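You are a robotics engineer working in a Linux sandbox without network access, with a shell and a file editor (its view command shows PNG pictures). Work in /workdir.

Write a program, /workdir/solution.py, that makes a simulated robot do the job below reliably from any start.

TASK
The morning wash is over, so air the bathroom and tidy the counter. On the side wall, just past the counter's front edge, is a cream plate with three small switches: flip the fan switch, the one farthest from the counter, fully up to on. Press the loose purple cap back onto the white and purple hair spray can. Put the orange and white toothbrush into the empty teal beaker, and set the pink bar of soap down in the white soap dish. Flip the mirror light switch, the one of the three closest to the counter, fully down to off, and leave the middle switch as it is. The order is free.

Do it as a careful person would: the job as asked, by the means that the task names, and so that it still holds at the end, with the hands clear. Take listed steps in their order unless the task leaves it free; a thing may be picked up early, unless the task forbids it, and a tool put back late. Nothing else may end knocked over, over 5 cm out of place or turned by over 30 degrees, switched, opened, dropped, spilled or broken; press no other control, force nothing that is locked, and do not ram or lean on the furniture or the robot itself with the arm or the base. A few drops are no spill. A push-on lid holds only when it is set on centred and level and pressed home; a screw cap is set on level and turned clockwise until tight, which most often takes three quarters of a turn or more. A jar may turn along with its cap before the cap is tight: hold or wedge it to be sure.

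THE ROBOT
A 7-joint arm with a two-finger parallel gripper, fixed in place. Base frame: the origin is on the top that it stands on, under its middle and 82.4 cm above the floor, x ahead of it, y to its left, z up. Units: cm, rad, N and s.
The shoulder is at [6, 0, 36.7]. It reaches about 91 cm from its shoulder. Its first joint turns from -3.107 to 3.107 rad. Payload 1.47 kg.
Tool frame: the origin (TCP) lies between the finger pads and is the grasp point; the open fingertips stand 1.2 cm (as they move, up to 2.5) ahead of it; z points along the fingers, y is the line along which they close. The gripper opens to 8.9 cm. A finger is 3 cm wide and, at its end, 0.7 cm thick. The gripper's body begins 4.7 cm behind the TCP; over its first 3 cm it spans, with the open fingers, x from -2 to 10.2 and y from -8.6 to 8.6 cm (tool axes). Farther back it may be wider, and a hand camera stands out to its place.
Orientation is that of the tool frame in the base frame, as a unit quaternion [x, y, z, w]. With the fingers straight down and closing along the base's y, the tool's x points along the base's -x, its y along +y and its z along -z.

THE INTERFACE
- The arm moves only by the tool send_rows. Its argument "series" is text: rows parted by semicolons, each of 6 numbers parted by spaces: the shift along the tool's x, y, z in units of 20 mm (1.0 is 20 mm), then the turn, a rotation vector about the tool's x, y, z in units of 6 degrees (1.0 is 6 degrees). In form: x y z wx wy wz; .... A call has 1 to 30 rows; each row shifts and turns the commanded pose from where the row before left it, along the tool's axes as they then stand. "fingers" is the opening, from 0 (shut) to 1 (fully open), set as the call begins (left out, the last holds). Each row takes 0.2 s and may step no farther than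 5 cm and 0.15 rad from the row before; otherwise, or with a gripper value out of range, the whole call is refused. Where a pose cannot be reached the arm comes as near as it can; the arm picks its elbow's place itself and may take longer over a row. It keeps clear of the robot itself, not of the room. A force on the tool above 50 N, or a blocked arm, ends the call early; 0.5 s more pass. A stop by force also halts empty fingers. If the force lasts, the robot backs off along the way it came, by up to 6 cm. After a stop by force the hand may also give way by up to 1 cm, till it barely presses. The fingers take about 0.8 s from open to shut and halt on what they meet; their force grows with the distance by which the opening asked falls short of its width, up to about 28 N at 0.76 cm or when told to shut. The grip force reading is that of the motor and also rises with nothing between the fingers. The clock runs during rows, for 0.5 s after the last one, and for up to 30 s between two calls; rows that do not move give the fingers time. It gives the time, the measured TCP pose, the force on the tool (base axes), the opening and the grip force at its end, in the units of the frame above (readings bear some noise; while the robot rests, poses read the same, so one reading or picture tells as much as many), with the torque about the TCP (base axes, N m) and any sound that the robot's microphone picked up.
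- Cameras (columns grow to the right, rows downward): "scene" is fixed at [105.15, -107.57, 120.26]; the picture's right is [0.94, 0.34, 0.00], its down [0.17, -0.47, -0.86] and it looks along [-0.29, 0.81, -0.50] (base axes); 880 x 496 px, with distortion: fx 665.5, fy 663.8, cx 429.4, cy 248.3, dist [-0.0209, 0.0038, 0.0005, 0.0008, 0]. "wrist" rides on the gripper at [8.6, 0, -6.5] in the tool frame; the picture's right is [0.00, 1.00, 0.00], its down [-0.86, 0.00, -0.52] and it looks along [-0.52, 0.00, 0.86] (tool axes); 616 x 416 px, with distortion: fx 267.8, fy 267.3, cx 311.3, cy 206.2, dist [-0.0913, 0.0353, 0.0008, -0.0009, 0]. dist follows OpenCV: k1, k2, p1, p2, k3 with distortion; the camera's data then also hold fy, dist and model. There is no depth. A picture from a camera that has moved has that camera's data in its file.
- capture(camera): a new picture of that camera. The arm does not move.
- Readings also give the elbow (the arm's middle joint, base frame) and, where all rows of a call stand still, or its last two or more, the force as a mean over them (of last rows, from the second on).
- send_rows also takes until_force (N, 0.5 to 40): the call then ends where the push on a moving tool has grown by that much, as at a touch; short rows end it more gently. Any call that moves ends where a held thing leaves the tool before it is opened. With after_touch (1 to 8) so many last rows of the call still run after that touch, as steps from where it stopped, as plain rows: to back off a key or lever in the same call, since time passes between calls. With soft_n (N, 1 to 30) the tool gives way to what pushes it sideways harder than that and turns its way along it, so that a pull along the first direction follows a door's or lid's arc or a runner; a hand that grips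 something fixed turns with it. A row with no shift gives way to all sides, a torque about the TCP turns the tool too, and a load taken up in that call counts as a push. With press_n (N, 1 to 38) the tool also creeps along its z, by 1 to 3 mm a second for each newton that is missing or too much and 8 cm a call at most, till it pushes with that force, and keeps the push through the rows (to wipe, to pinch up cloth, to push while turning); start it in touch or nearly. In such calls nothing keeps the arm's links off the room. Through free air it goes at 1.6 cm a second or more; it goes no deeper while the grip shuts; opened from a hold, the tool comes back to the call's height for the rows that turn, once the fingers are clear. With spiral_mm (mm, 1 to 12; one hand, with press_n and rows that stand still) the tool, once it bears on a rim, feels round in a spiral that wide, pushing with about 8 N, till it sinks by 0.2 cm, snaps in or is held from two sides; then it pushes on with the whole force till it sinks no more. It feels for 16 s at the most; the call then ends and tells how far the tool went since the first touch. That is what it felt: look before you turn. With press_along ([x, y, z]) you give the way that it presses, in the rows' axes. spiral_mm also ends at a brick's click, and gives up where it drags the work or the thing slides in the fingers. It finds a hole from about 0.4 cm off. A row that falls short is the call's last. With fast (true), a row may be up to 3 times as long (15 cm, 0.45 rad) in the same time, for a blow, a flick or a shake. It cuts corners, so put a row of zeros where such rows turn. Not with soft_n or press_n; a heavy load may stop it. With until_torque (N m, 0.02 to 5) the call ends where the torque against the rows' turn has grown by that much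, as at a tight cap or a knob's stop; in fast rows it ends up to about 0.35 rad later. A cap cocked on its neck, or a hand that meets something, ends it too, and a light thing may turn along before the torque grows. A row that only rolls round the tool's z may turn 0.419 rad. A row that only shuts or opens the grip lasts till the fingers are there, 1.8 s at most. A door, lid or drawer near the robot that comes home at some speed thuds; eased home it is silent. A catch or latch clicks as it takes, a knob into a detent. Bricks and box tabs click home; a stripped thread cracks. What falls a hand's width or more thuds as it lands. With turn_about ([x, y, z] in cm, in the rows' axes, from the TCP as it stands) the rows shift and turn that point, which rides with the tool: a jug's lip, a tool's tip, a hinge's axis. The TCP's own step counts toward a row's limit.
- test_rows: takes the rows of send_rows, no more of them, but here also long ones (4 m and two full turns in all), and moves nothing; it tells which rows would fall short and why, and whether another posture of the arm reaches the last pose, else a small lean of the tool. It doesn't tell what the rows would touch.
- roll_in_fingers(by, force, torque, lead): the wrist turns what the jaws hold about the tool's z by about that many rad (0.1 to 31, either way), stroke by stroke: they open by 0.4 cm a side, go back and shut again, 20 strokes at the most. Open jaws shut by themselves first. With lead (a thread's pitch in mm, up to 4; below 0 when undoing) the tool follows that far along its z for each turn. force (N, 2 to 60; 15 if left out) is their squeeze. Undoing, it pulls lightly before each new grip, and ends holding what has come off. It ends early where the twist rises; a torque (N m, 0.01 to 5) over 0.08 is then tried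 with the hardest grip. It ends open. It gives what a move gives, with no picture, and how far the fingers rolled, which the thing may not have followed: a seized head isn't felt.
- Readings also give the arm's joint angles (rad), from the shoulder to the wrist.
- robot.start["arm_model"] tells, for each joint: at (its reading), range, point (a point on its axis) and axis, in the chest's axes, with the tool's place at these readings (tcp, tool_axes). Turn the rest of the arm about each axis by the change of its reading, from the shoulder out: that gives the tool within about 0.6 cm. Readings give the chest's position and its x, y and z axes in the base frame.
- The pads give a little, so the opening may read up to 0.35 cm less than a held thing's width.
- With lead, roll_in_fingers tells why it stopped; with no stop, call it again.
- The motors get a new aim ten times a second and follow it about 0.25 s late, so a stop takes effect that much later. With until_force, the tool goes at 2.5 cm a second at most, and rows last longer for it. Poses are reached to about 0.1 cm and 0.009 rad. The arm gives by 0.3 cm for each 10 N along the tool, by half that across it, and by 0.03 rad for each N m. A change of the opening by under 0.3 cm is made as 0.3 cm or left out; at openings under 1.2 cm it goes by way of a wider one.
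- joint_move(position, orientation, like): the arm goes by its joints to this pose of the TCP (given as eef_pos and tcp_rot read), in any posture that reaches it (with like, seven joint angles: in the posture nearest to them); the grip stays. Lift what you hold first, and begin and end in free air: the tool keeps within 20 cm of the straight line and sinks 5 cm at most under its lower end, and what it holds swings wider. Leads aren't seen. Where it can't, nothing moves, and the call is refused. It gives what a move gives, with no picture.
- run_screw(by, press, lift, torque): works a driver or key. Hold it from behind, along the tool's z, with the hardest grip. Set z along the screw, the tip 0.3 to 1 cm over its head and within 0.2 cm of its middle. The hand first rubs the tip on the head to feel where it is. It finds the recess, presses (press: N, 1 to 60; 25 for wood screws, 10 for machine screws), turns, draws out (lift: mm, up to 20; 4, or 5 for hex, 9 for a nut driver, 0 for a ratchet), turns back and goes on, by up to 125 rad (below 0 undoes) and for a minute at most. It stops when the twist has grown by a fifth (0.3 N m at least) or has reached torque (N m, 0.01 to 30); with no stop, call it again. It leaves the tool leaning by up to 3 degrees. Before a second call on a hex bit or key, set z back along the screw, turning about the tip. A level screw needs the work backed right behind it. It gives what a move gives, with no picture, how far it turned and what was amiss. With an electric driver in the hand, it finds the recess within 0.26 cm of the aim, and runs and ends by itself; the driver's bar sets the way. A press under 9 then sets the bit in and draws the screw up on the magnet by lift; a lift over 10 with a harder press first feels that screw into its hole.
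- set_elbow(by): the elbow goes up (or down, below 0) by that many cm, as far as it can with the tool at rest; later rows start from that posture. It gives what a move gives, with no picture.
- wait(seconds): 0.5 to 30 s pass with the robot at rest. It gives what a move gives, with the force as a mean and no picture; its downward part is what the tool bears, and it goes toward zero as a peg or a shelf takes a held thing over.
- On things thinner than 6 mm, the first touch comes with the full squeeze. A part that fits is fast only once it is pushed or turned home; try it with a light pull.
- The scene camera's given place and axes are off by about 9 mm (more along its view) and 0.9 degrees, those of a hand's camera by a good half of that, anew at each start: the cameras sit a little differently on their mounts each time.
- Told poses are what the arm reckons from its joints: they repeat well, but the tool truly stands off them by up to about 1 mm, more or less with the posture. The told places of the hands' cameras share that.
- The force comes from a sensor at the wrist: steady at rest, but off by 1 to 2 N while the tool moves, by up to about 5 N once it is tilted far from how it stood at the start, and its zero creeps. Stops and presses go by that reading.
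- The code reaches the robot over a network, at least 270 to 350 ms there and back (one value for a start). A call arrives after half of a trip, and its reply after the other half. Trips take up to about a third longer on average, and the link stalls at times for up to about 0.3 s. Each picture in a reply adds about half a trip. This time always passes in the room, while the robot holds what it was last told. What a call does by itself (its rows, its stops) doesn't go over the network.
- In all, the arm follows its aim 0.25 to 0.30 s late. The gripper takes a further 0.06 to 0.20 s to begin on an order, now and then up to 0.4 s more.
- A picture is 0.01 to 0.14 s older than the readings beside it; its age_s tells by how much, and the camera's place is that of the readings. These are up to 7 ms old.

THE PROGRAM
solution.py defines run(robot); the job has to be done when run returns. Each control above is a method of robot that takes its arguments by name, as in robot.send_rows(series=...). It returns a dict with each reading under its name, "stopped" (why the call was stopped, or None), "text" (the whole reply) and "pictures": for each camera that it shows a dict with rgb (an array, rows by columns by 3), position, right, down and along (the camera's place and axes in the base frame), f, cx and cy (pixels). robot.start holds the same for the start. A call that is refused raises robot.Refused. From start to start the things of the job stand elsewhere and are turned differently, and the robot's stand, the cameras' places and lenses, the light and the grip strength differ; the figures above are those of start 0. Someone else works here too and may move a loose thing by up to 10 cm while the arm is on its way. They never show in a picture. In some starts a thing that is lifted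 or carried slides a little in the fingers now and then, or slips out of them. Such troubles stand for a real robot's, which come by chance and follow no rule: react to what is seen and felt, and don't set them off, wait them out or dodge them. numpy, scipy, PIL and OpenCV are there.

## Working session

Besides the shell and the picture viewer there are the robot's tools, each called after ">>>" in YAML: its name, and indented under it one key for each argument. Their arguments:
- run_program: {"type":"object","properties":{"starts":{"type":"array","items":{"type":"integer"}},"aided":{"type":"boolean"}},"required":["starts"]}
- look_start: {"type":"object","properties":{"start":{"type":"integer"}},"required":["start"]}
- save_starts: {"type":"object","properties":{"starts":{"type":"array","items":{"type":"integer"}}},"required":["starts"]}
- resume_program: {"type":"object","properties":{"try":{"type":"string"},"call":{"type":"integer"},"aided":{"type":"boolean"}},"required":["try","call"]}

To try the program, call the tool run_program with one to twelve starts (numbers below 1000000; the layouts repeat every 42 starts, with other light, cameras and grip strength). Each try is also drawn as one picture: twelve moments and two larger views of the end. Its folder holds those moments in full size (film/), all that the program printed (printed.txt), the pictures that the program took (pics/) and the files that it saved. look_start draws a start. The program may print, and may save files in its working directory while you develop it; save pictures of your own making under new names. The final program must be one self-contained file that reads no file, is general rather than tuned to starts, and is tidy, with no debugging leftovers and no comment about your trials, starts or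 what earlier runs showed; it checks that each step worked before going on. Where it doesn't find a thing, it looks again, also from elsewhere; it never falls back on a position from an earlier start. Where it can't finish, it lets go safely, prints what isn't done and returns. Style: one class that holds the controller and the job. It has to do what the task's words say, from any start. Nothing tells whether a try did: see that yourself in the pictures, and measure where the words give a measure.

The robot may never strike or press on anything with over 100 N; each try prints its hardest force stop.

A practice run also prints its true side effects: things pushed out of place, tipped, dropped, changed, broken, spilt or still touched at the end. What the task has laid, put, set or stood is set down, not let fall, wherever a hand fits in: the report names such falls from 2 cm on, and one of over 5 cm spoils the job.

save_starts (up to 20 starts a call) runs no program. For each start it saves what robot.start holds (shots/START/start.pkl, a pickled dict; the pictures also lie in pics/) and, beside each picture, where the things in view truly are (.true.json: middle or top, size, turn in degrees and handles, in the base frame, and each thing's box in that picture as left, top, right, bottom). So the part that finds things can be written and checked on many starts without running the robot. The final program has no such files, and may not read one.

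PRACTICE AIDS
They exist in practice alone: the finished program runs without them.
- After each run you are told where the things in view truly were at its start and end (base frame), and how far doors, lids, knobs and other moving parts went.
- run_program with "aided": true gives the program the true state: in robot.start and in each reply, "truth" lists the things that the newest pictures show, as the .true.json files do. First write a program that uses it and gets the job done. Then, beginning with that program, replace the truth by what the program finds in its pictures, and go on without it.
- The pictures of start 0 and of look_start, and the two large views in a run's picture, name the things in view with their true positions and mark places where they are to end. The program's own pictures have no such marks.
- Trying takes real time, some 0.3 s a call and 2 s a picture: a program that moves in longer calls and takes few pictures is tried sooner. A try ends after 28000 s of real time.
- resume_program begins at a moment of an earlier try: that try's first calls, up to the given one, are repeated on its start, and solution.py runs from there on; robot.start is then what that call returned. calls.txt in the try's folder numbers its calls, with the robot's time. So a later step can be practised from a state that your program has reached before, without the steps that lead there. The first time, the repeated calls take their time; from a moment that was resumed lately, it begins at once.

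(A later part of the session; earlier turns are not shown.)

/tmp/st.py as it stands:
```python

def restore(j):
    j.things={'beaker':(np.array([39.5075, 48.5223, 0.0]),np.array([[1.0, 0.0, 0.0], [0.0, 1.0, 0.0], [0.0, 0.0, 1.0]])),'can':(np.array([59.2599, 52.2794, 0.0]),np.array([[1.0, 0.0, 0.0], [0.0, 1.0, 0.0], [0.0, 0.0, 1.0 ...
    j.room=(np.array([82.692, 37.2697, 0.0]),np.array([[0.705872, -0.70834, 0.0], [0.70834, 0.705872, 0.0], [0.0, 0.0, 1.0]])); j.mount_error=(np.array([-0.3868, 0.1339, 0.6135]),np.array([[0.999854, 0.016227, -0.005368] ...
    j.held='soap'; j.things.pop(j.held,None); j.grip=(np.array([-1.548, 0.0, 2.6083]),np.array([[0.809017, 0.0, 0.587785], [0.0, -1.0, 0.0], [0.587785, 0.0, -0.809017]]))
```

```bash
cd /workdir; ls; wc -l src/*.py dev/*.py; python3 dev/st.py 034 | head -120
```

```text
__pycache__
dev
mk.sh
old
pics
runs
shots
solution.py
src
start0
view
   239 src/a_base.py
   171 src/b_see.py
   227 src/c2_look.py
   202 src/c_arm.py
   169 src/d_plan.py
   315 src/e_job.py
    32 dev/c1.py
    45 dev/cal.py
    12 dev/data.py
    26 dev/e1.py
    12 dev/e10.py
    17 dev/e11.py
     8 dev/e12.py
    26 dev/e2.py
    22 dev/e3.py
    39 dev/e4.py
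    38 dev/e5.py
    43 dev/e6.py
    23 dev/e7.py
    33 dev/e8.py
    33 dev/e9.py
     4 dev/ed.py
   121 dev/explib.py
    16 dev/f1.py
    63 dev/f2.py
    32 dev/lib.py
     6 dev/logsheet.py
    36 dev/m1.py
    14 dev/m2.py
    21 dev/m3.py
    23 dev/map.py
     8 dev/p1.py
     6 dev/p10.py
    36 dev/p11.py
     9 dev/p12.py
     9 dev/p13.py
    20 dev/p14.py
    10 dev/p15.py
     6 dev/p2.py
    19 dev/p3.py
     8 dev/p4.py
    28 dev/p5.py
    15 dev/p6.py
    35 dev/p7.py
    26 dev/p8.py
    48 dev/p9.py
   100 dev/pl.py
    23 dev/pl2.py
    10 dev/r1.py
    14 dev/r2.py
    13 dev/r3.py
    14 dev/r4.py
    11 dev/r5.py
    13 dev/r6.py
    16 dev/rec.py
    17 dev/sheet.py
    33 dev/st.py
     8 dev/state.py
    61 dev/stub.py
    10 dev/t1.py
    11 dev/tab.py
    20 dev/tab2.py
    25 dev/tab3.py
    28 dev/tp.py
    18 dev/v1.py
    18 dev/v2.py
    31 dev/v3.py
    29 dev/v4.py
    10 dev/v5.py
    41 dev/watch.py
    15 dev/x1.py
    28 dev/x2.py
    28 dev/x3.py
  2996 total
22 push:dish; 215 MOVED dish 3@24
23 rim1.34; rim1.33; rim1.35; rim1.3; 434 the brush slipped out of the fingers; 434 the brush slipped out of the fingers
25 rim1.53; 394 MOVED brush 7@7; 394 the brush is no longer where it was
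27 169 MOVED soap 7@5; 169 the soap is no longer where it was; rim1.6Traceback (most recent call last):
  File "/workdir/dev/st.py", line 24, in <module>
    if k=='T' and w[2]=='held': v=nums(l)[1:]; add('slide '+w[3],np.linalg.norm(v[:3])); add('tiltslide '+w[3],abs(v[3]))
                                                                                                                   ~^^^
IndexError: list index out of range
```

```bash
cd /workdir; cat src/a_base.py src/b_see.py
```

```text
"""Air the bathroom and tidy the counter: two switches, the spray can's cap, the soap and the toothbrush.

Lengths are in cm and angles in rad. A pose is a pair (position, rotation matrix) in the base frame.
The room frame lies on the counter's level under the middle switch: x points into the side wall and
y runs along that wall toward the counter.
"""
import contextlib
import itertools
from types import SimpleNamespace

import cv2
import numpy as np
from scipy.optimize import least_squares
from scipy.spatial.transform import Rotation

UP = np.array([0.0, 0.0, 1.0])
FLAT = np.array([1.0, 1.0, 0.0])
NO_CHANGE = np.zeros(3), np.eye(3)

# The robot.
SHOULDER = np.array([6.0, 0.0, 36.7])
UPPER_ARM = np.array([5.25, 0.0, 29.3])
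FOREARM = np.array([-7.75, 0.0, 34.25])
HAND = np.array([-7.6, 0.0, 24.68])
STRAIGHT_ELBOW = 0.3998
LIMITS = np.array([[-3.05, 3.05], [-2.02, 2.05], [-3.05, 3.05], [-0.05, 3.06], [-3.05, 3.05], [-1.65, 3.10],
                   [-3.05, 3.05]])
FULL_GAP = 8.9
FULL_STRETCH = 94.0
CAMERA_PLACE = np.array([8.6, 0.0, -6.5])
CAMERA_LEAN = 0.542
STAND = ((-14.3, -14.0, -9), (14.3, 22.5, 10.5))
MAST = (-11.0, 17.0)

# The room, in its own frame. The hand keeps out of the boxes: wall, backsplash, sockets and the things at the back.
COUNTER_EDGE = 16.2
KEEP_OUT = (((0.6, -200, -200), (200, 200, 200)), ((-1.3, COUNTER_EDGE, -9), (9, 200, 10)),
            ((-5.5, 50, -9), (9, 200, 22)), ((-59, 43.5, -9), (-33, 200, 4.2)), ((-62, 52, -9), (-36, 200, 9)),
            ((-200, 64, -9), (9, 200, 24)), ((-200, 80, -9), (9, 200, 200)))
SWITCH_PITCH = 4.6
SWITCH_HEIGHT = 32.6
LEVER_SWING = 0.454

# The loose things: half length, half width and height. The toothbrush has its head at +x.
SIZE = {"cap": (2.4, 2.4, 4.3), "can": (2.4, 2.4, 15.4), "beaker": (3.65, 3.65, 10.0),
        "soap": (4.35, 2.85, 3.0), "dish": (6.25, 4.5, 2.4), "brush": (9.5, 0.75, 1.7)}
ROUND = ("cap", "can", "beaker")
CAP_SEAT = 12.3
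DISH_FLOOR = 0.9
BEAKER_FLOOR = 0.4
HOME = {"cap": "can", "soap": "dish", "brush": "beaker"}
# The opening on the way to each thing, the one that lets it go, and those that tell that it is held.
APPROACH_GAP = {"cap": 6.4, "soap": 7.2, "brush": 2.8, "beaker": FULL_GAP}
RELEASE_GAP = {"cap": 6.2, "soap": 5.95, "brush": 3.0, "beaker": 8.6}
HELD_GAP = {"cap": (4.1, 5.1), "soap": (4.9, 6.1), "brush": (0.25, 1.7), "beaker": (6.0, 7.6)}
# The hand and its load travel above this height. Things that are to stay are shifted by no more than NUDGE.
CRUISE = 19.0
NUDGE = 3.8

# Views of the counter: the camera's place (ahead, left, up), its yaw and its pitch from straight down. Ahead is
# toward the side wall, and counts from the shoulder for the near views and from that wall for the far ones.
NEAR_VIEWS = ((46, 0, 39, -0.5, -0.55), (48, 1, 40, 1.25, -0.55), (46, -2, 45, -1.1, 0.4), (48, -10, 50, -0.3, 0.85))
FAR_VIEWS = ((-30, -5, 45, 1.25, 0.5), (-22, -4, 42, 0, -0.1), (-36, -1, 45, -1.0, -0.3))
# The share of its outline that a picture bears out when a thing is well seen. Against that, a fit counts as a
# sighting above SEEN, and the thing counts as gone below GONE.
WELL_SEEN = {"cap": 0.8, "can": 0.75, "beaker": 0.8, "soap": 0.8, "dish": 0.9, "brush": 0.68, "plate": 0.7}
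SEEN, GONE = 0.7, 0.55
# Colours, each bounded by lines a * red + b * blue > least over the log ratios to green: (a, b, least, ramp).
TINTS = {"purple": ((0, 1, 0.25, 0.4), (1, -0.1, -0.03, 0.1)),
         "teal": ((-1, 0, 0.13, 0.24), (-0.2, 1, -0.2, 0.1), (0, -1, -0.25, 0.1)),
         "pink": ((1, 0.8, 0.13, 0.24), (0, 1, -0.17, 0.1), (0.7, -1, -0.03, 0.1)),
         "orange": ((1, 0.15, 0.17, 0.26), (-0.2, -1, 0.05, 0.1)),
         "floor": ((1, -0.5, 0.27, 0.2),)}


class Setback(Exception):
    """A step went wrong, or things are no longer as they were planned for."""


class Refusal(Setback):
    """The robot declined a move, and nothing has moved."""


def unit(v):
    v = np.asarray(v, float)
    return v / np.linalg.norm(v, axis=-1, keepdims=True)


def wrap(angle):
    return (angle + np.pi) % (2 * np.pi) - np.pi


def grid(*axes):
    return [a.ravel() for a in np.meshgrid(*axes, indexing="ij")]


def spin(axis, angle):
    """Rotation matrices about the axis numbered 0, 1 or 2."""
    angle = np.asarray(angle, float)
    i, j = (axis + 1) % 3, (axis + 2) % 3
    R = np.zeros(angle.shape + (3, 3))
    R[..., axis, axis] = 1
    R[..., i, i] = R[..., j, j] = np.cos(angle)
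    R[..., j, i] = np.sin(angle)
    R[..., i, j] = -np.sin(angle)
    return R


def turned(vector):
    return Rotation.from_rotvec(vector).as_matrix()


def turn_between(first, second):
    return Rotation.from_matrix(first.T @ second).as_rotvec()


def frame(z, x):
    z = unit(z)
    x = unit(x - z * (x @ z))
    return np.column_stack([x, np.cross(z, x), z])


def pointing(yaw, tilt):
    """Fingers down with the camera on the side of yaw, then swung toward that side by tilt."""
    return spin(2, yaw) @ spin(1, -np.asarray(tilt)) @ np.diag([1.0, -1.0, -1.0])


def compose(outer, inner):
    return outer[0] + (outer[1] @ inner[0][..., None])[..., 0], outer[1] @ inner[1]


def invert(pose):
    return -pose[1].T @ pose[0], pose[1].T


def stacked(poses):
    return tuple(np.array(part) for part in zip(*poses))


def picked(poses, index):
    return poses[0][index], poses[1][index]


def raised(pose, height):
    return pose[0] + np.multiply.outer(height, UP), pose[1]


def bearing(point):
    return np.arctan2(point[..., 1], point[..., 0] - SHOULDER[0])


def heading(R):
    return np.arctan2(R[1, 0], R[0, 0])


def arm_at(q):
    """The tool's position and orientation, the elbow and the wrist at the joint angles q."""
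    turns = list(itertools.accumulate((spin(1 if i % 2 else 2, q[..., i]) for i in range(7)), np.matmul))
    elbow = SHOULDER + turns[2] @ UPPER_ARM
    wrist = elbow + turns[3] @ FOREARM
    return wrist + turns[5] @ HAND, turns[6] @ spin(2, np.pi), elbow, wrist


def postures(p, R, samples=41):
    """For each tool pose the most relaxed joint angles, and their strain (inf: out of reach)."""
    q7 = np.linspace(-2.9, 2.9, samples)
    R6 = R[:, None] @ spin(2, -q7 - np.pi)
    wrist = p[:, None] - R6 @ HAND - SHOULDER
    upper, fore = np.linalg.norm(UPPER_ARM), np.linalg.norm(FOREARM)
    bend = ((wrist ** 2).sum(-1) - upper ** 2 - fore ** 2) / (2 * upper * fore)
    q4 = STRAIGHT_ELBOW + np.arccos(np.clip(bend, -1, 1))
    in_forearm = spin(1, -q4) @ UPPER_ARM + FOREARM
    in_hand = np.einsum("...ji,...j->...i", R6, wrist)
    sine = -in_hand[..., 1] / in_forearm[..., 0]
    possible = np.tile((abs(bend) <= 1) & (abs(sine) <= 1), 4)
    twist = np.arcsin(np.clip(sine, -1, 1))
    angles = []
    for q5 in (twist, wrap(np.pi - twist)):
        q6 = wrap(np.arctan2(in_forearm[..., 0] * np.cos(q5), in_forearm[..., 2])
                  - np.arctan2(in_hand[..., 0], in_hand[..., 2]))
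        R3 = R6 @ spin(1, -q6) @ spin(2, -q5) @ spin(1, -q4)
        for s in (1, -1):
            q1 = np.arctan2(s * R3[..., 1, 2], s * R3[..., 0, 2])
            q2 = s * np.arccos(np.clip(R3[..., 2, 2], -1, 1))
            q3 = np.arctan2(s * R3[..., 2, 1], -s * R3[..., 2, 0])
            angles.append(np.stack([q1, q2, q3, q4, q5, q6, q7 + 0 * q4], -1))
    q = np.concatenate(angles, 1)
    margin = np.minimum(q - LIMITS[:, 0], LIMITS[:, 1] - q).min(-1)
    strain = (0.5 * wrap(q[..., 0] - bearing(p)[:, None]) ** 2 + q ** 2 @ [0, 0, 0.5, 0, 0.2, 0, 0.05]
              + 4 * np.clip(0.4 - margin, 0, 1) + 5 * np.clip(0.85 - q[..., 3], 0, 1))
    strain[~possible | (margin < 0.05)] = np.inf
    return q[np.arange(len(p)), strain.argmin(1)], strain.min(1)


def fingertip(gap):
    """How far the fingertips stand ahead of the TCP at this opening."""
    return np.sqrt(5.5 ** 2 - (gap / 2 - 0.87) ** 2) - 2.96


def finger_balls(gap):
    """Balls (x, y, z, radius) that fill the fingers, in the tool frame."""
    tip = fingertip(gap)
    return np.array([(x, s * (gap / 2 + 0.35), tip - 0.35, 0.35) for s in (1, -1) for x in (-1.15, 0, 1.15)]
                    + [(x, s * (gap / 2 + 0.6), tip - z, 0.65) for s in (1, -1) for x in (-0.9, 0.9)
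                       for z in (1.7, 3.0, 4.3)])


def hand_balls(gap):
    """Balls that fill the rest of the hand: links, body, camera and wrist."""
    links = np.linspace((gap / 2 + 0.8, fingertip(gap) - 4.9), (4.7 + 0.355 * gap, -3.7 - 0.38 * gap), 5)
    balls = [(x, s * y, z, 0.9) for s in (1, -1) for x in (-0.4, 0.4) for y, z in links]
    for z, half in ((-5.2, 1.8), (-8, 2.3), (-11, 2.9), (-14, 3.2)):
        balls += [(x, y, z, 0.5) for x in (-half, half) for y in (-4.6, -2.3, 0, 2.3, 4.6)]
        balls += [(0, y, z, 0.5) for y in (-4.7, 4.7)]
    balls += [(-4.8, y, z, 1.0) for y in (-1.2, 1.2) for z in (-8.7, -11)]
    balls += [(9.2, 0, -7.5, 1.9), (6.3, 0, -9.7, 1.2), (0, -4.6, -16.5, 1.2)] + [(0, 0, z, 4.0) for z in (-17, -21, -25)]
    return np.array(balls)


def thing_balls(name):
    """Balls that fill a loose thing, in its own frame."""
    length, width, height = SIZE[name]
    if name == "brush":
        return np.array([(x, 0, 0.7, 0.7) for x in np.linspace(-8.8, 8.8, 12)])
    around = np.arange(12) * np.pi / 6
    bulge = 1.0 if name in ROUND else 0.6
    x, y = (np.sign(v) * abs(v) ** bulge for v in (np.cos(around), np.sin(around)))
    return np.array([((length - 0.5) * a, (width - 0.5) * b, z, 0.5) for a, b in zip(x, y) for z in (0.5, height - 0.5)])


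def box_distance(points, low, high):
    d = np.maximum(np.asarray(low) - points, points - np.asarray(high))
    return np.linalg.norm(np.maximum(d, 0), axis=-1) + np.minimum(d.max(-1), 0)


def post_distance(points, foot, radius, top):
    side = np.hypot(points[..., 0] - foot[0], points[..., 1] - foot[1]) - radius
    above = points[..., 2] - top
    return np.hypot(np.maximum(side, 0), np.maximum(above, 0)) + np.minimum(np.maximum(side, above), 0)


def new_view(picture):
    """A picture of the hand's camera, freed of distortion, with the camera's pose."""
    height, width = picture["rgb"].shape[:2]
    lens = np.array([[picture["f"], 0, picture["cx"]], [0, picture["fy"], picture["cy"]], [0, 0, 1]])
    wide = lens + [[0, 0, 36], [0, 0, 24], [0, 0, 0]]
    u, v = cv2.initUndistortRectifyMap(lens, np.array(picture["dist"], float), None, wide, (width + 72, height + 48),
                                       cv2.CV_32FC1)
    rgb = cv2.remap(picture["rgb"], u, v, cv2.INTER_CUBIC, borderMode=cv2.BORDER_REPLICATE)
    axes = np.column_stack([picture["right"], picture["down"], picture["along"]])
    return SimpleNamespace(rgb=rgb, lens=wide, pose=(np.array(picture["position"], float), axes), fields={},
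                           clear=np.uint8((u > 2) & (u < width - 3) & (v > 2) & (v < height - 3)))


def project(view, points):
    """The pixels of points, and their depths."""
    seen = (points - view.pose[0]) @ (view.lens @ view.pose[1].T).T
    return seen[..., :2] / np.maximum(seen[..., 2:], 0.01), seen[..., 2]


def sample(image, pixels):
    flat = np.float32(pixels).reshape(-1, pixels.shape[-2], 2).clip(-9, 9999)
    return cv2.remap(image, flat, None, cv2.INTER_LINEAR).reshape(pixels.shape[:-1] + image.shape[2:])


def log_colours(view):
    """Brightness, and red and blue against green, all on a log scale, so that light and shade matter little."""
    red, green, blue = np.log(cv2.GaussianBlur(np.float32(view.rgb), (0, 0), 0.7) + 12).transpose(2, 0, 1)
    return (red + green + blue) / 3, red - green, blue - green


def tint(view, colour):
    """For each pixel, from 0 to 1, how surely it has this colour."""
    if colour not in view.fields:
        _, red, blue = log_colours(view)
        sides = [0.5 + (a * red + b * blue - least) / ramp for a, b, least, ramp in TINTS[colour]]
        view.fields[colour] = np.min(sides, 0).clip(0, 1)
    return view.fields[colour]


def edge_field(view, colour, blur):
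    """A vector for each pixel that is of unit length on an edge and fades within blur pixels of it.

    With a colour it points out of the patches of that colour; without, it has twice the angle of any edge's normal.
    """
    if (colour, blur) not in view.fields:
        if blur:
            field = cv2.GaussianBlur(edge_field(view, colour, 0), (0, 0), blur) * np.float32(2.5 * blur + 0.5)
        elif colour:
            field = -np.dstack(np.gradient(tint(view, colour))[::-1])
        else:
            slopes = np.array(np.gradient(np.array(log_colours(view)), axis=(1, 2)))
            grain = np.median(np.hypot(*slopes)[:, view.clear > 0], axis=1)
            slopes /= np.hypot(2.2 * grain, 0.007)[:, None, None]
            dy, dx = np.take_along_axis(slopes, np.hypot(*slopes).argmax(0)[None, None], 1)[:, 0]
            crest = cv2.Canny(np.int16(100 * dx), np.int16(100 * dy), 60, 100, L2gradient=True) > 0
            field = np.dstack([dx ** 2 - dy ** 2, 2 * dx * dy]) * (crest / (dx ** 2 + dy ** 2 + 1))[..., None]
        view.fields[colour, blur] = np.float32(field if blur else field * view.clear[..., None])
    return view.fields[colour, blur]


def mount_error(views):
    """How the camera truly sits on the hand, as a pose in its told frame: so that rays to matched features meet."""
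    sift, found = cv2.SIFT_create(contrastThreshold=0.012, enable_precise_upscale=True), []
    for view in views:
        spots, looks = sift.detectAndCompute(cv2.cvtColor(view.rgb, cv2.COLOR_RGB2GRAY), view.clear)
        found.append((unit(np.array([(*spot.pt, 1) for spot in spots]) @ np.linalg.inv(view.lens).T), looks))
    told = stacked([view.pose for view in views])
    matches = [(i, j, found[i][0][best.queryIdx], found[j][0][best.trainIdx])
               for i, j in itertools.combinations(range(len(views)), 2) if np.linalg.norm(told[0][i] - told[0][j]) > 4
               for best, second in cv2.BFMatcher().knnMatch(found[i][1], found[j][1], k=2)
               if best.distance < 0.8 * second.distance]
    i, j, first, second = stacked(matches)
    usual = np.repeat([1.5, 0.03], 3)

    def misses(error):
        p, R = compose(told, (error[:3], turned(error[3:])))
        a, b, baseline = (R[i] @ first[..., None])[..., 0], (R[j] @ second[..., None])[..., 0], p[j] - p[i]
        spread = np.sqrt((np.cross(a, baseline) ** 2 + np.cross(b, baseline) ** 2).sum(1))
        return views[0].lens[0, 0] * (np.cross(a, b) * baseline).sum(1) / spread

    def refined(error):
        for limit, scale in ((14, 2), (3, 0.7), (1.5, 0.3)):
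            good = abs(misses(error)) < limit
            error = least_squares(lambda e: np.r_[misses(e)[good], e / usual], error, loss="cauchy", f_scale=scale,
                                  x_scale=usual).x
        return error

    guesses = np.vstack([np.zeros(6), np.eye(6)[:3], -np.eye(6)[:3]])
    error = min(map(refined, guesses), key=lambda e: np.log1p(np.minimum(misses(e) ** 2 / 0.09, 25)).sum())
    return error[:3], turned(error[3:])


def counter_edge(views):
    """The line on the counter's level beyond which the floor shows: its heading with the counter on the left, how
    far to the left of the shoulder it runs, and what length of it is seen."""
    x, y = np.meshgrid(np.arange(-30, 90, 0.5), np.arange(-80, 80, 0.5), indexing="ij")
    pixels = [project(view, SHOULDER * FLAT + np.dstack([x, y, 0 * x]))[0] for view in views]
    floor = np.fmax.reduce([np.where(sample(view.clear, at), sample(tint(view, "floor"), at), np.nan)
                            for view, at in zip(views, pixels)])
    dx, dy = np.nan_to_num(np.gradient(floor))

    def best_line(angle):
        c, s = np.cos(angle), np.sin(angle)
        strips = np.bincount(np.int32(4 * (y * c - x * s) + 600.5).ravel(), (dx * s - dy * c).ravel() / 2, 1200)
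        lengths = np.convolve(strips, np.hanning(11), "same")[440:580]
        return lengths.max(), angle, lengths.argmax() / 4 - 40

    angle = max(map(best_line, np.radians(np.arange(-100, 101, 1.5))))[1]
    length, angle, left = max(map(best_line, angle + np.radians(np.arange(-2, 2, 0.1))))
    return angle, left, length


def ring(length, width, corner, z, x=0.0):
    """Points round a level rectangle with rounded corners, given by its half sides."""
    angle = (np.arange(32) + 0.5) * np.pi / 16
    c, s = np.cos(angle), np.sin(angle)
    return np.c_[x + np.sign(c) * (length - corner) + corner * c, np.sign(s) * (width - corner) + corner * s, z + 0 * c]


def lathe(*profile):
    return np.vstack([ring(r, r, r, z) for r, z in profile])


def rod(z, *profile):
    """Points round a rod that lies along x, from its half width and half height at places along it."""
    return np.vstack([ring(1, 1, 1, 0)[::2, [2, 0, 1]] * [0, width, height] + [x, 0, z] for x, width, height in profile])


def outline(points, pixels, count):
    """Evenly spread marks on the outline of a convex part: points of the part, and the outward normals in the picture."""
    corners = cv2.convexHull(np.float32(pixels), returnPoints=False)[:, 0]
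    corners = np.r_[corners, corners[0]]
    sides = np.diff(pixels[corners], axis=0)
    lengths = np.linalg.norm(sides, axis=1) + 1e-6
    ends = np.cumsum(lengths)
    along = (np.arange(count) + 0.5) * ends[-1] / count
    i = np.searchsorted(ends, along)
    share = ((ends[i] - along) / lengths[i])[:, None]
    return share * points[corners[i]] + (1 - share) * points[corners[i + 1]], sides[i, ::-1] * [1, -1] / lengths[i, None]


def support(view, marks, poses, slack):
    """For each pose, how many of the marks lie on fitting edges of the picture, give or take slack cm."""
    total = np.zeros(len(poses[0]))
    for points, normals, colour in marks:
        pixels, depth = project(view, poses[0][:, None] + points @ poses[1].transpose(0, 2, 1))
        blur = 2 ** int(np.clip(np.log2(slack * view.lens[0, 0] / max(depth.mean(), 1)) + 0.5, 0, 4))
        u, v = normals.T
        wanted = normals if colour else np.c_[u * u - v * v, 2 * u * v]
        total += (sample(edge_field(view, colour, blur), pixels) * wanted).sum(-1).clip(-0.3, 1).sum(1)
    return total


# What is seen of each thing: convex parts, each with its points, its colour (None: any edge) and its number of marks.
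PARTS = {
    "cap": [(lathe((1.4, 0), (2.15, 4.3)), "purple", 32), (lathe((2.2, 0), (2.2, 4.3)), None, 40)],
    "can": [(lathe((2.3, 0), (2.3, 11.45), (1.85, 13.55)), None, 60), (lathe((1.5, 14.2)), None, 24),
            (lathe((0.8, 15.15)), None, 16)],
    "beaker": [(lathe((2.65, 0), (3.65, 10)), "teal", 56), (lathe((3.52, 10)), None, 28)],
    "soap": [(np.vstack([ring(4.42 - inset, 2.85 - inset, 2.35 - inset, z)
                         for inset, z in ((1, 0), (0.3, 0.5), (0, 1.5), (0.3, 2.5), (1, 3))]), "pink", 56)],
    "dish": [(ring(6.2, 4.45, 2.45, 2.5), None, 64)]
    + [(ring(0.05, 2.2, 0.05, 0.7, x), None, 6) for x in (-3.1, -1.04, 1.04, 3.1)],
    "brush": [(rod(0.8, (-6.9, 0.72, 0.45), (-4, 0.84, 0.55), (-0.1, 0.6, 0.4)), "orange", 36),
              (rod(0.8, (0, 0.5, 0.35), (6.4, 0.3, 0.25)), None, 14), (rod(0.9, (6.5, 0.5, 0.6), (9.3, 0.5, 0.6)), None, 12)],
    "plate": [(ring(8.2, 5.83, 0.1, -0.2)[:, [2, 0, 1]], None, 60)]
    + [(ring(0.36, 0.36, 0.36, -0.2, y)[:, [2, 0, 1]] + 4.76 * UP, None, 10) for y in (-4.66, 0, 4.66)],
    "lever": [(np.transpose(grid(ends, (-0.41, 0.41), (-0.35, 0.35))), None, 10) for ends in ((-2.3, -0.5), (-2.3,))],
}
```

```bash
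cd /workdir; cat src/c_arm.py
```

```text
class BathroomJob:
    """Holds the robot's controller, what is known of the room, and the steps of the job."""

    def __init__(self, robot):
        self.robot = robot
        self.reading = robot.start
        self.mount_error = NO_CHANGE
        self.room = None
        self.switch_height = SWITCH_HEIGHT
        self.things = {}
        self.last_seen = {}
        self.false_alarms = dict.fromkeys(SIZE, 0)
        self.lost = set()
        self.stowed = set()
        self.cap_locked = False
        self.nudged = set()
        self.balked = []
        self.held = None
        self.grip = None

    # ---- The arm ----

    @property
    def tool(self):
        return np.array(self.reading["eef_pos"]), Rotation.from_quat(self.reading["tcp_rot"]).as_matrix()

    @property
    def joints(self):
        return np.array(self.reading["joint angles"])

    @property
    def gap(self):
        return self.reading["opening"]

    def command(self, control, **arguments):
        """Give the robot an order; tells whether it was stopped. Notices a held thing that is gone."""
        try:
            self.reading = getattr(self.robot, control)(**arguments)
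        except self.robot.Refused as refusal:
            raise Refusal(f"the robot refused a move ({refusal})") from None
        name = self.held
        if name and not HELD_GAP[name][0] < self.gap < HELD_GAP[name][1]:
            self.held = None
            self.forget(name, self.tool[0])
            raise Setback(f"the {name} slipped out of the fingers")
        return bool(self.reading["stopped"])

    def rest(self, seconds=0.5):
        """Let the arm settle; gives the mean force on the tool."""
        self.command("wait", seconds=seconds)
        return np.array(self.reading["ft_force"])

    def set_gap(self, gap):
        self.command("send_rows", series="0 0 0 0 0 0", fingers=float(np.clip(gap / FULL_GAP, 0, 1)))
        self.rest()

    def glide(self, *poses, pace=1.5, touch=None, **options):
        """Go straight through the poses, by pace cm a row; tells whether a force stopped the tool."""
        rows, (p0, R0) = [], self.tool
        for p, R in poses:
            turn = turn_between(R0, R)
            count = max(1, int(np.ceil(max(np.linalg.norm(p - p0) / pace, np.linalg.norm(turn) / 0.07))))
            for i in range(count):
                shift = (R0 @ turned(turn * i / count)).T @ (p - p0) / count
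                rows.append(" ".join(f"{v:.4f}" for v in np.r_[shift / 2, turn / count / np.radians(6)]))
            p0, R0 = p, R
        if touch:
            options["until_force"] = touch
        stopped = any(self.command("send_rows", series="; ".join(rows[i:i + 30]), **options)
                      for i in range(0, len(rows), 30))
        self.rest()
        return stopped

    def bear_down(self, *poses):
        """Press lightly downward while going through the poses; gives the force on the tool at the end."""
        self.glide(*poses, pace=0.4, press_n=5.5, press_along=(-self.tool[1][2]).tolist())
        return self.rest(1.0)

    def is_at(self, pose, slack):
        p, R = self.tool
        return np.linalg.norm(p - pose[0]) < slack and np.linalg.norm(turn_between(R, pose[1])) < slack / 8

    def move(self, *poses, pace=0.5, touch=6):
        """Go through the poses without touching anything, and make sure that the last one is reached."""
        stopped = self.glide(*poses, pace=pace, touch=touch)
        if not stopped and not self.is_at(poses[-1], 0.15) and self.is_at(poses[-1], 2.0):
            stopped = self.glide(poses[-1], pace=pace, touch=touch)
        if stopped or not self.is_at(poses[-1], 0.5):
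            self.balked.append(poses[-1])
            raise Setback("the hand met something on its way" if stopped else "the arm fell short of its aim")

    def swing(self, q, halvings=4):
        """Go by the joints to these joint angles. A step that is refused is made in two halves."""
        p, R = arm_at(q)[:2]
        try:
            if self.command("joint_move", position=p.tolist(), orientation=Rotation.from_matrix(R).as_quat().tolist(),
                            like=q.tolist()):
                raise Setback("the arm was stopped on its way")
        except Refusal:
            if not halvings:
                raise
            self.swing((self.joints + q) / 2, halvings - 1)
            self.swing(q, halvings - 1)

    def moving_balls(self):
        """Balls that fill the hand and what it holds, in the tool frame."""
        balls = [finger_balls(self.gap), hand_balls(self.gap)]
        if self.held:
            load = thing_balls(self.held)
            balls.append(np.c_[self.grip[0] + load[:, :3] @ self.grip[1].T, load[:, 3]])
        return np.vstack(balls)

    def rise(self):
        """Go straight up till the hand and its load are above all that stands on the counter."""
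        (p, R), balls = self.tool, self.moving_balls()
        lift = CRUISE - (p[2] + balls[:, :3] @ R[2] - balls[:, 3]).min()
        if lift > 3:
            self.glide(raised(self.tool, 3), pace=0.5, touch=15)
        if lift > 1.5:
            self.glide(raised((p, R), lift))

    def travel(self, goal):
        """Bring the tool, with whatever it holds, to a pose in free air, and the arm into a relaxed posture."""
        end, strain = postures(*stacked([goal]), 121)
        if not np.isfinite(strain[0]):
            raise Setback("a pose is out of reach")
        self.rise()
        self.balked.append(goal)
        for q in self.route(self.joints, end[0]):
            self.swing(q)
        self.balked.pop()
        self.rest()

    def route(self, start, end):
        """Postures that lead from start to end. The arm lifts and folds on the way as much as it needs to."""
        t = np.linspace(0, 1, 25)[:, None]
        balls, best = self.moving_balls(), (-np.inf, None)
        for lift, fold in sorted(zip(*grid((0, 0.1, 0.2, 0.35, 0.5, 0.8), (0, 0.2, 0.5, -0.3))), key=lambda a: a[0] + abs(a[1])):
            q = start + t * (end - start) + np.sin(np.pi * t) * [0, -lift, 0, fold, 0, 0, 0]
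            q = np.clip(q, LIMITS[:, 0], LIMITS[:, 1])
            p, R = arm_at(q)[:2]
            height = (p[:, None, 2] + R[:, 2] @ balls[:, :3].T - balls[:, 3]).min(1)
            room = np.min([self.clearance(p, R, balls, self.things), self.arm_clearance(q, {}),
                           height - CRUISE + 5], 0)
            if room.min() > best[0]:
                steps = max(1 + int(abs(end - start).max() / 1.2), 4 if lift or fold else 1)
                best = room.min(), q[np.linspace(0, 24, steps + 1).astype(int)[1:]]
            if room.min() > min(3.0, room[0] - 0.3, room[-1] - 0.3):
                break
        if best[0] < min(0.5, room[0] - 0.3):
            raise Setback("there is no free way for the arm")
        return best[1]

    # ---- Room to move ----

    def others(self, *names):
        return {name: pose for name, pose in self.things.items() if name not in names}

    def distance(self, points, things):
        """How far points are from the robot's own base, from the fixtures and from the given things."""
        found = [box_distance(points, *STAND), post_distance(points, SHOULDER, 7, 42),
                 post_distance(points, MAST, 5, 120)]
        if self.room is not None:
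            in_room = (points - self.room[0]) @ self.room[1]
            found += [box_distance(in_room, *box) for box in KEEP_OUT]
        for name, (p, R) in things.items():
            length, width, height = SIZE[name]
            if name in ROUND and R[2, 2] > 0.9:
                found.append(post_distance(points, p, width, p[2] + height))
            else:
                found.append(box_distance((points - p) @ R, (-length, -width, 0), (length, width, height)))
        return np.min(found, 0)

    def clearance(self, p, R, balls, things, floor=True):
        """For each pose, the room that balls riding on it have."""
        points = p[:, None] + balls[:, :3] @ R.transpose(0, 2, 1)
        room = self.distance(points, things)
        return ((np.minimum(room, points[..., 2]) if floor else room) - balls[:, 3]).min(1)

    def arm_clearance(self, q, things):
        """For each posture, the room that wrist, forearm and elbow have."""
        elbow, wrist = arm_at(q)[2:]
        forearm = wrist[:, None] + np.linspace(0, 1, 6)[:, None] * (elbow - wrist)[:, None]
        return np.minimum(self.distance(forearm, things), forearm[..., 2]).min(1) - 5.5

    def effort(self, poses, gap, things, lift):
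        """How hard it is to come straight down to each tool pose from lift above it; inf where it can't be done."""
        room = np.minimum(self.clearance(*poses, hand_balls(gap), things),
                          self.clearance(*poses, finger_balls(gap), things, floor=False))
        cost, ok = np.full(len(room), np.inf), room > 0.4
        if ok.any():
            p, R = picked(poses, ok)
            (low, strain), (high, strain_high) = postures(p, R), postures(p + lift * UP, R)
            room = np.min([room[ok], self.arm_clearance(low, things), self.arm_clearance(high, things)], 0)
            total = (np.maximum(strain, strain_high) + 2 * np.clip(abs(high - low).max(1) - 1.1, 0, 9)
                     + 1.5 * np.clip(2.2 - room, 0, 9) ** 2)
            for p0, R0 in self.balked:
                total += 5 * (np.linalg.norm((p - p0) * FLAT, axis=1) < 2.5) * ((R * R0).sum((1, 2)) > 2.9)
            cost[ok] = np.where(room > 0.4, total, np.inf)
        return cost
```

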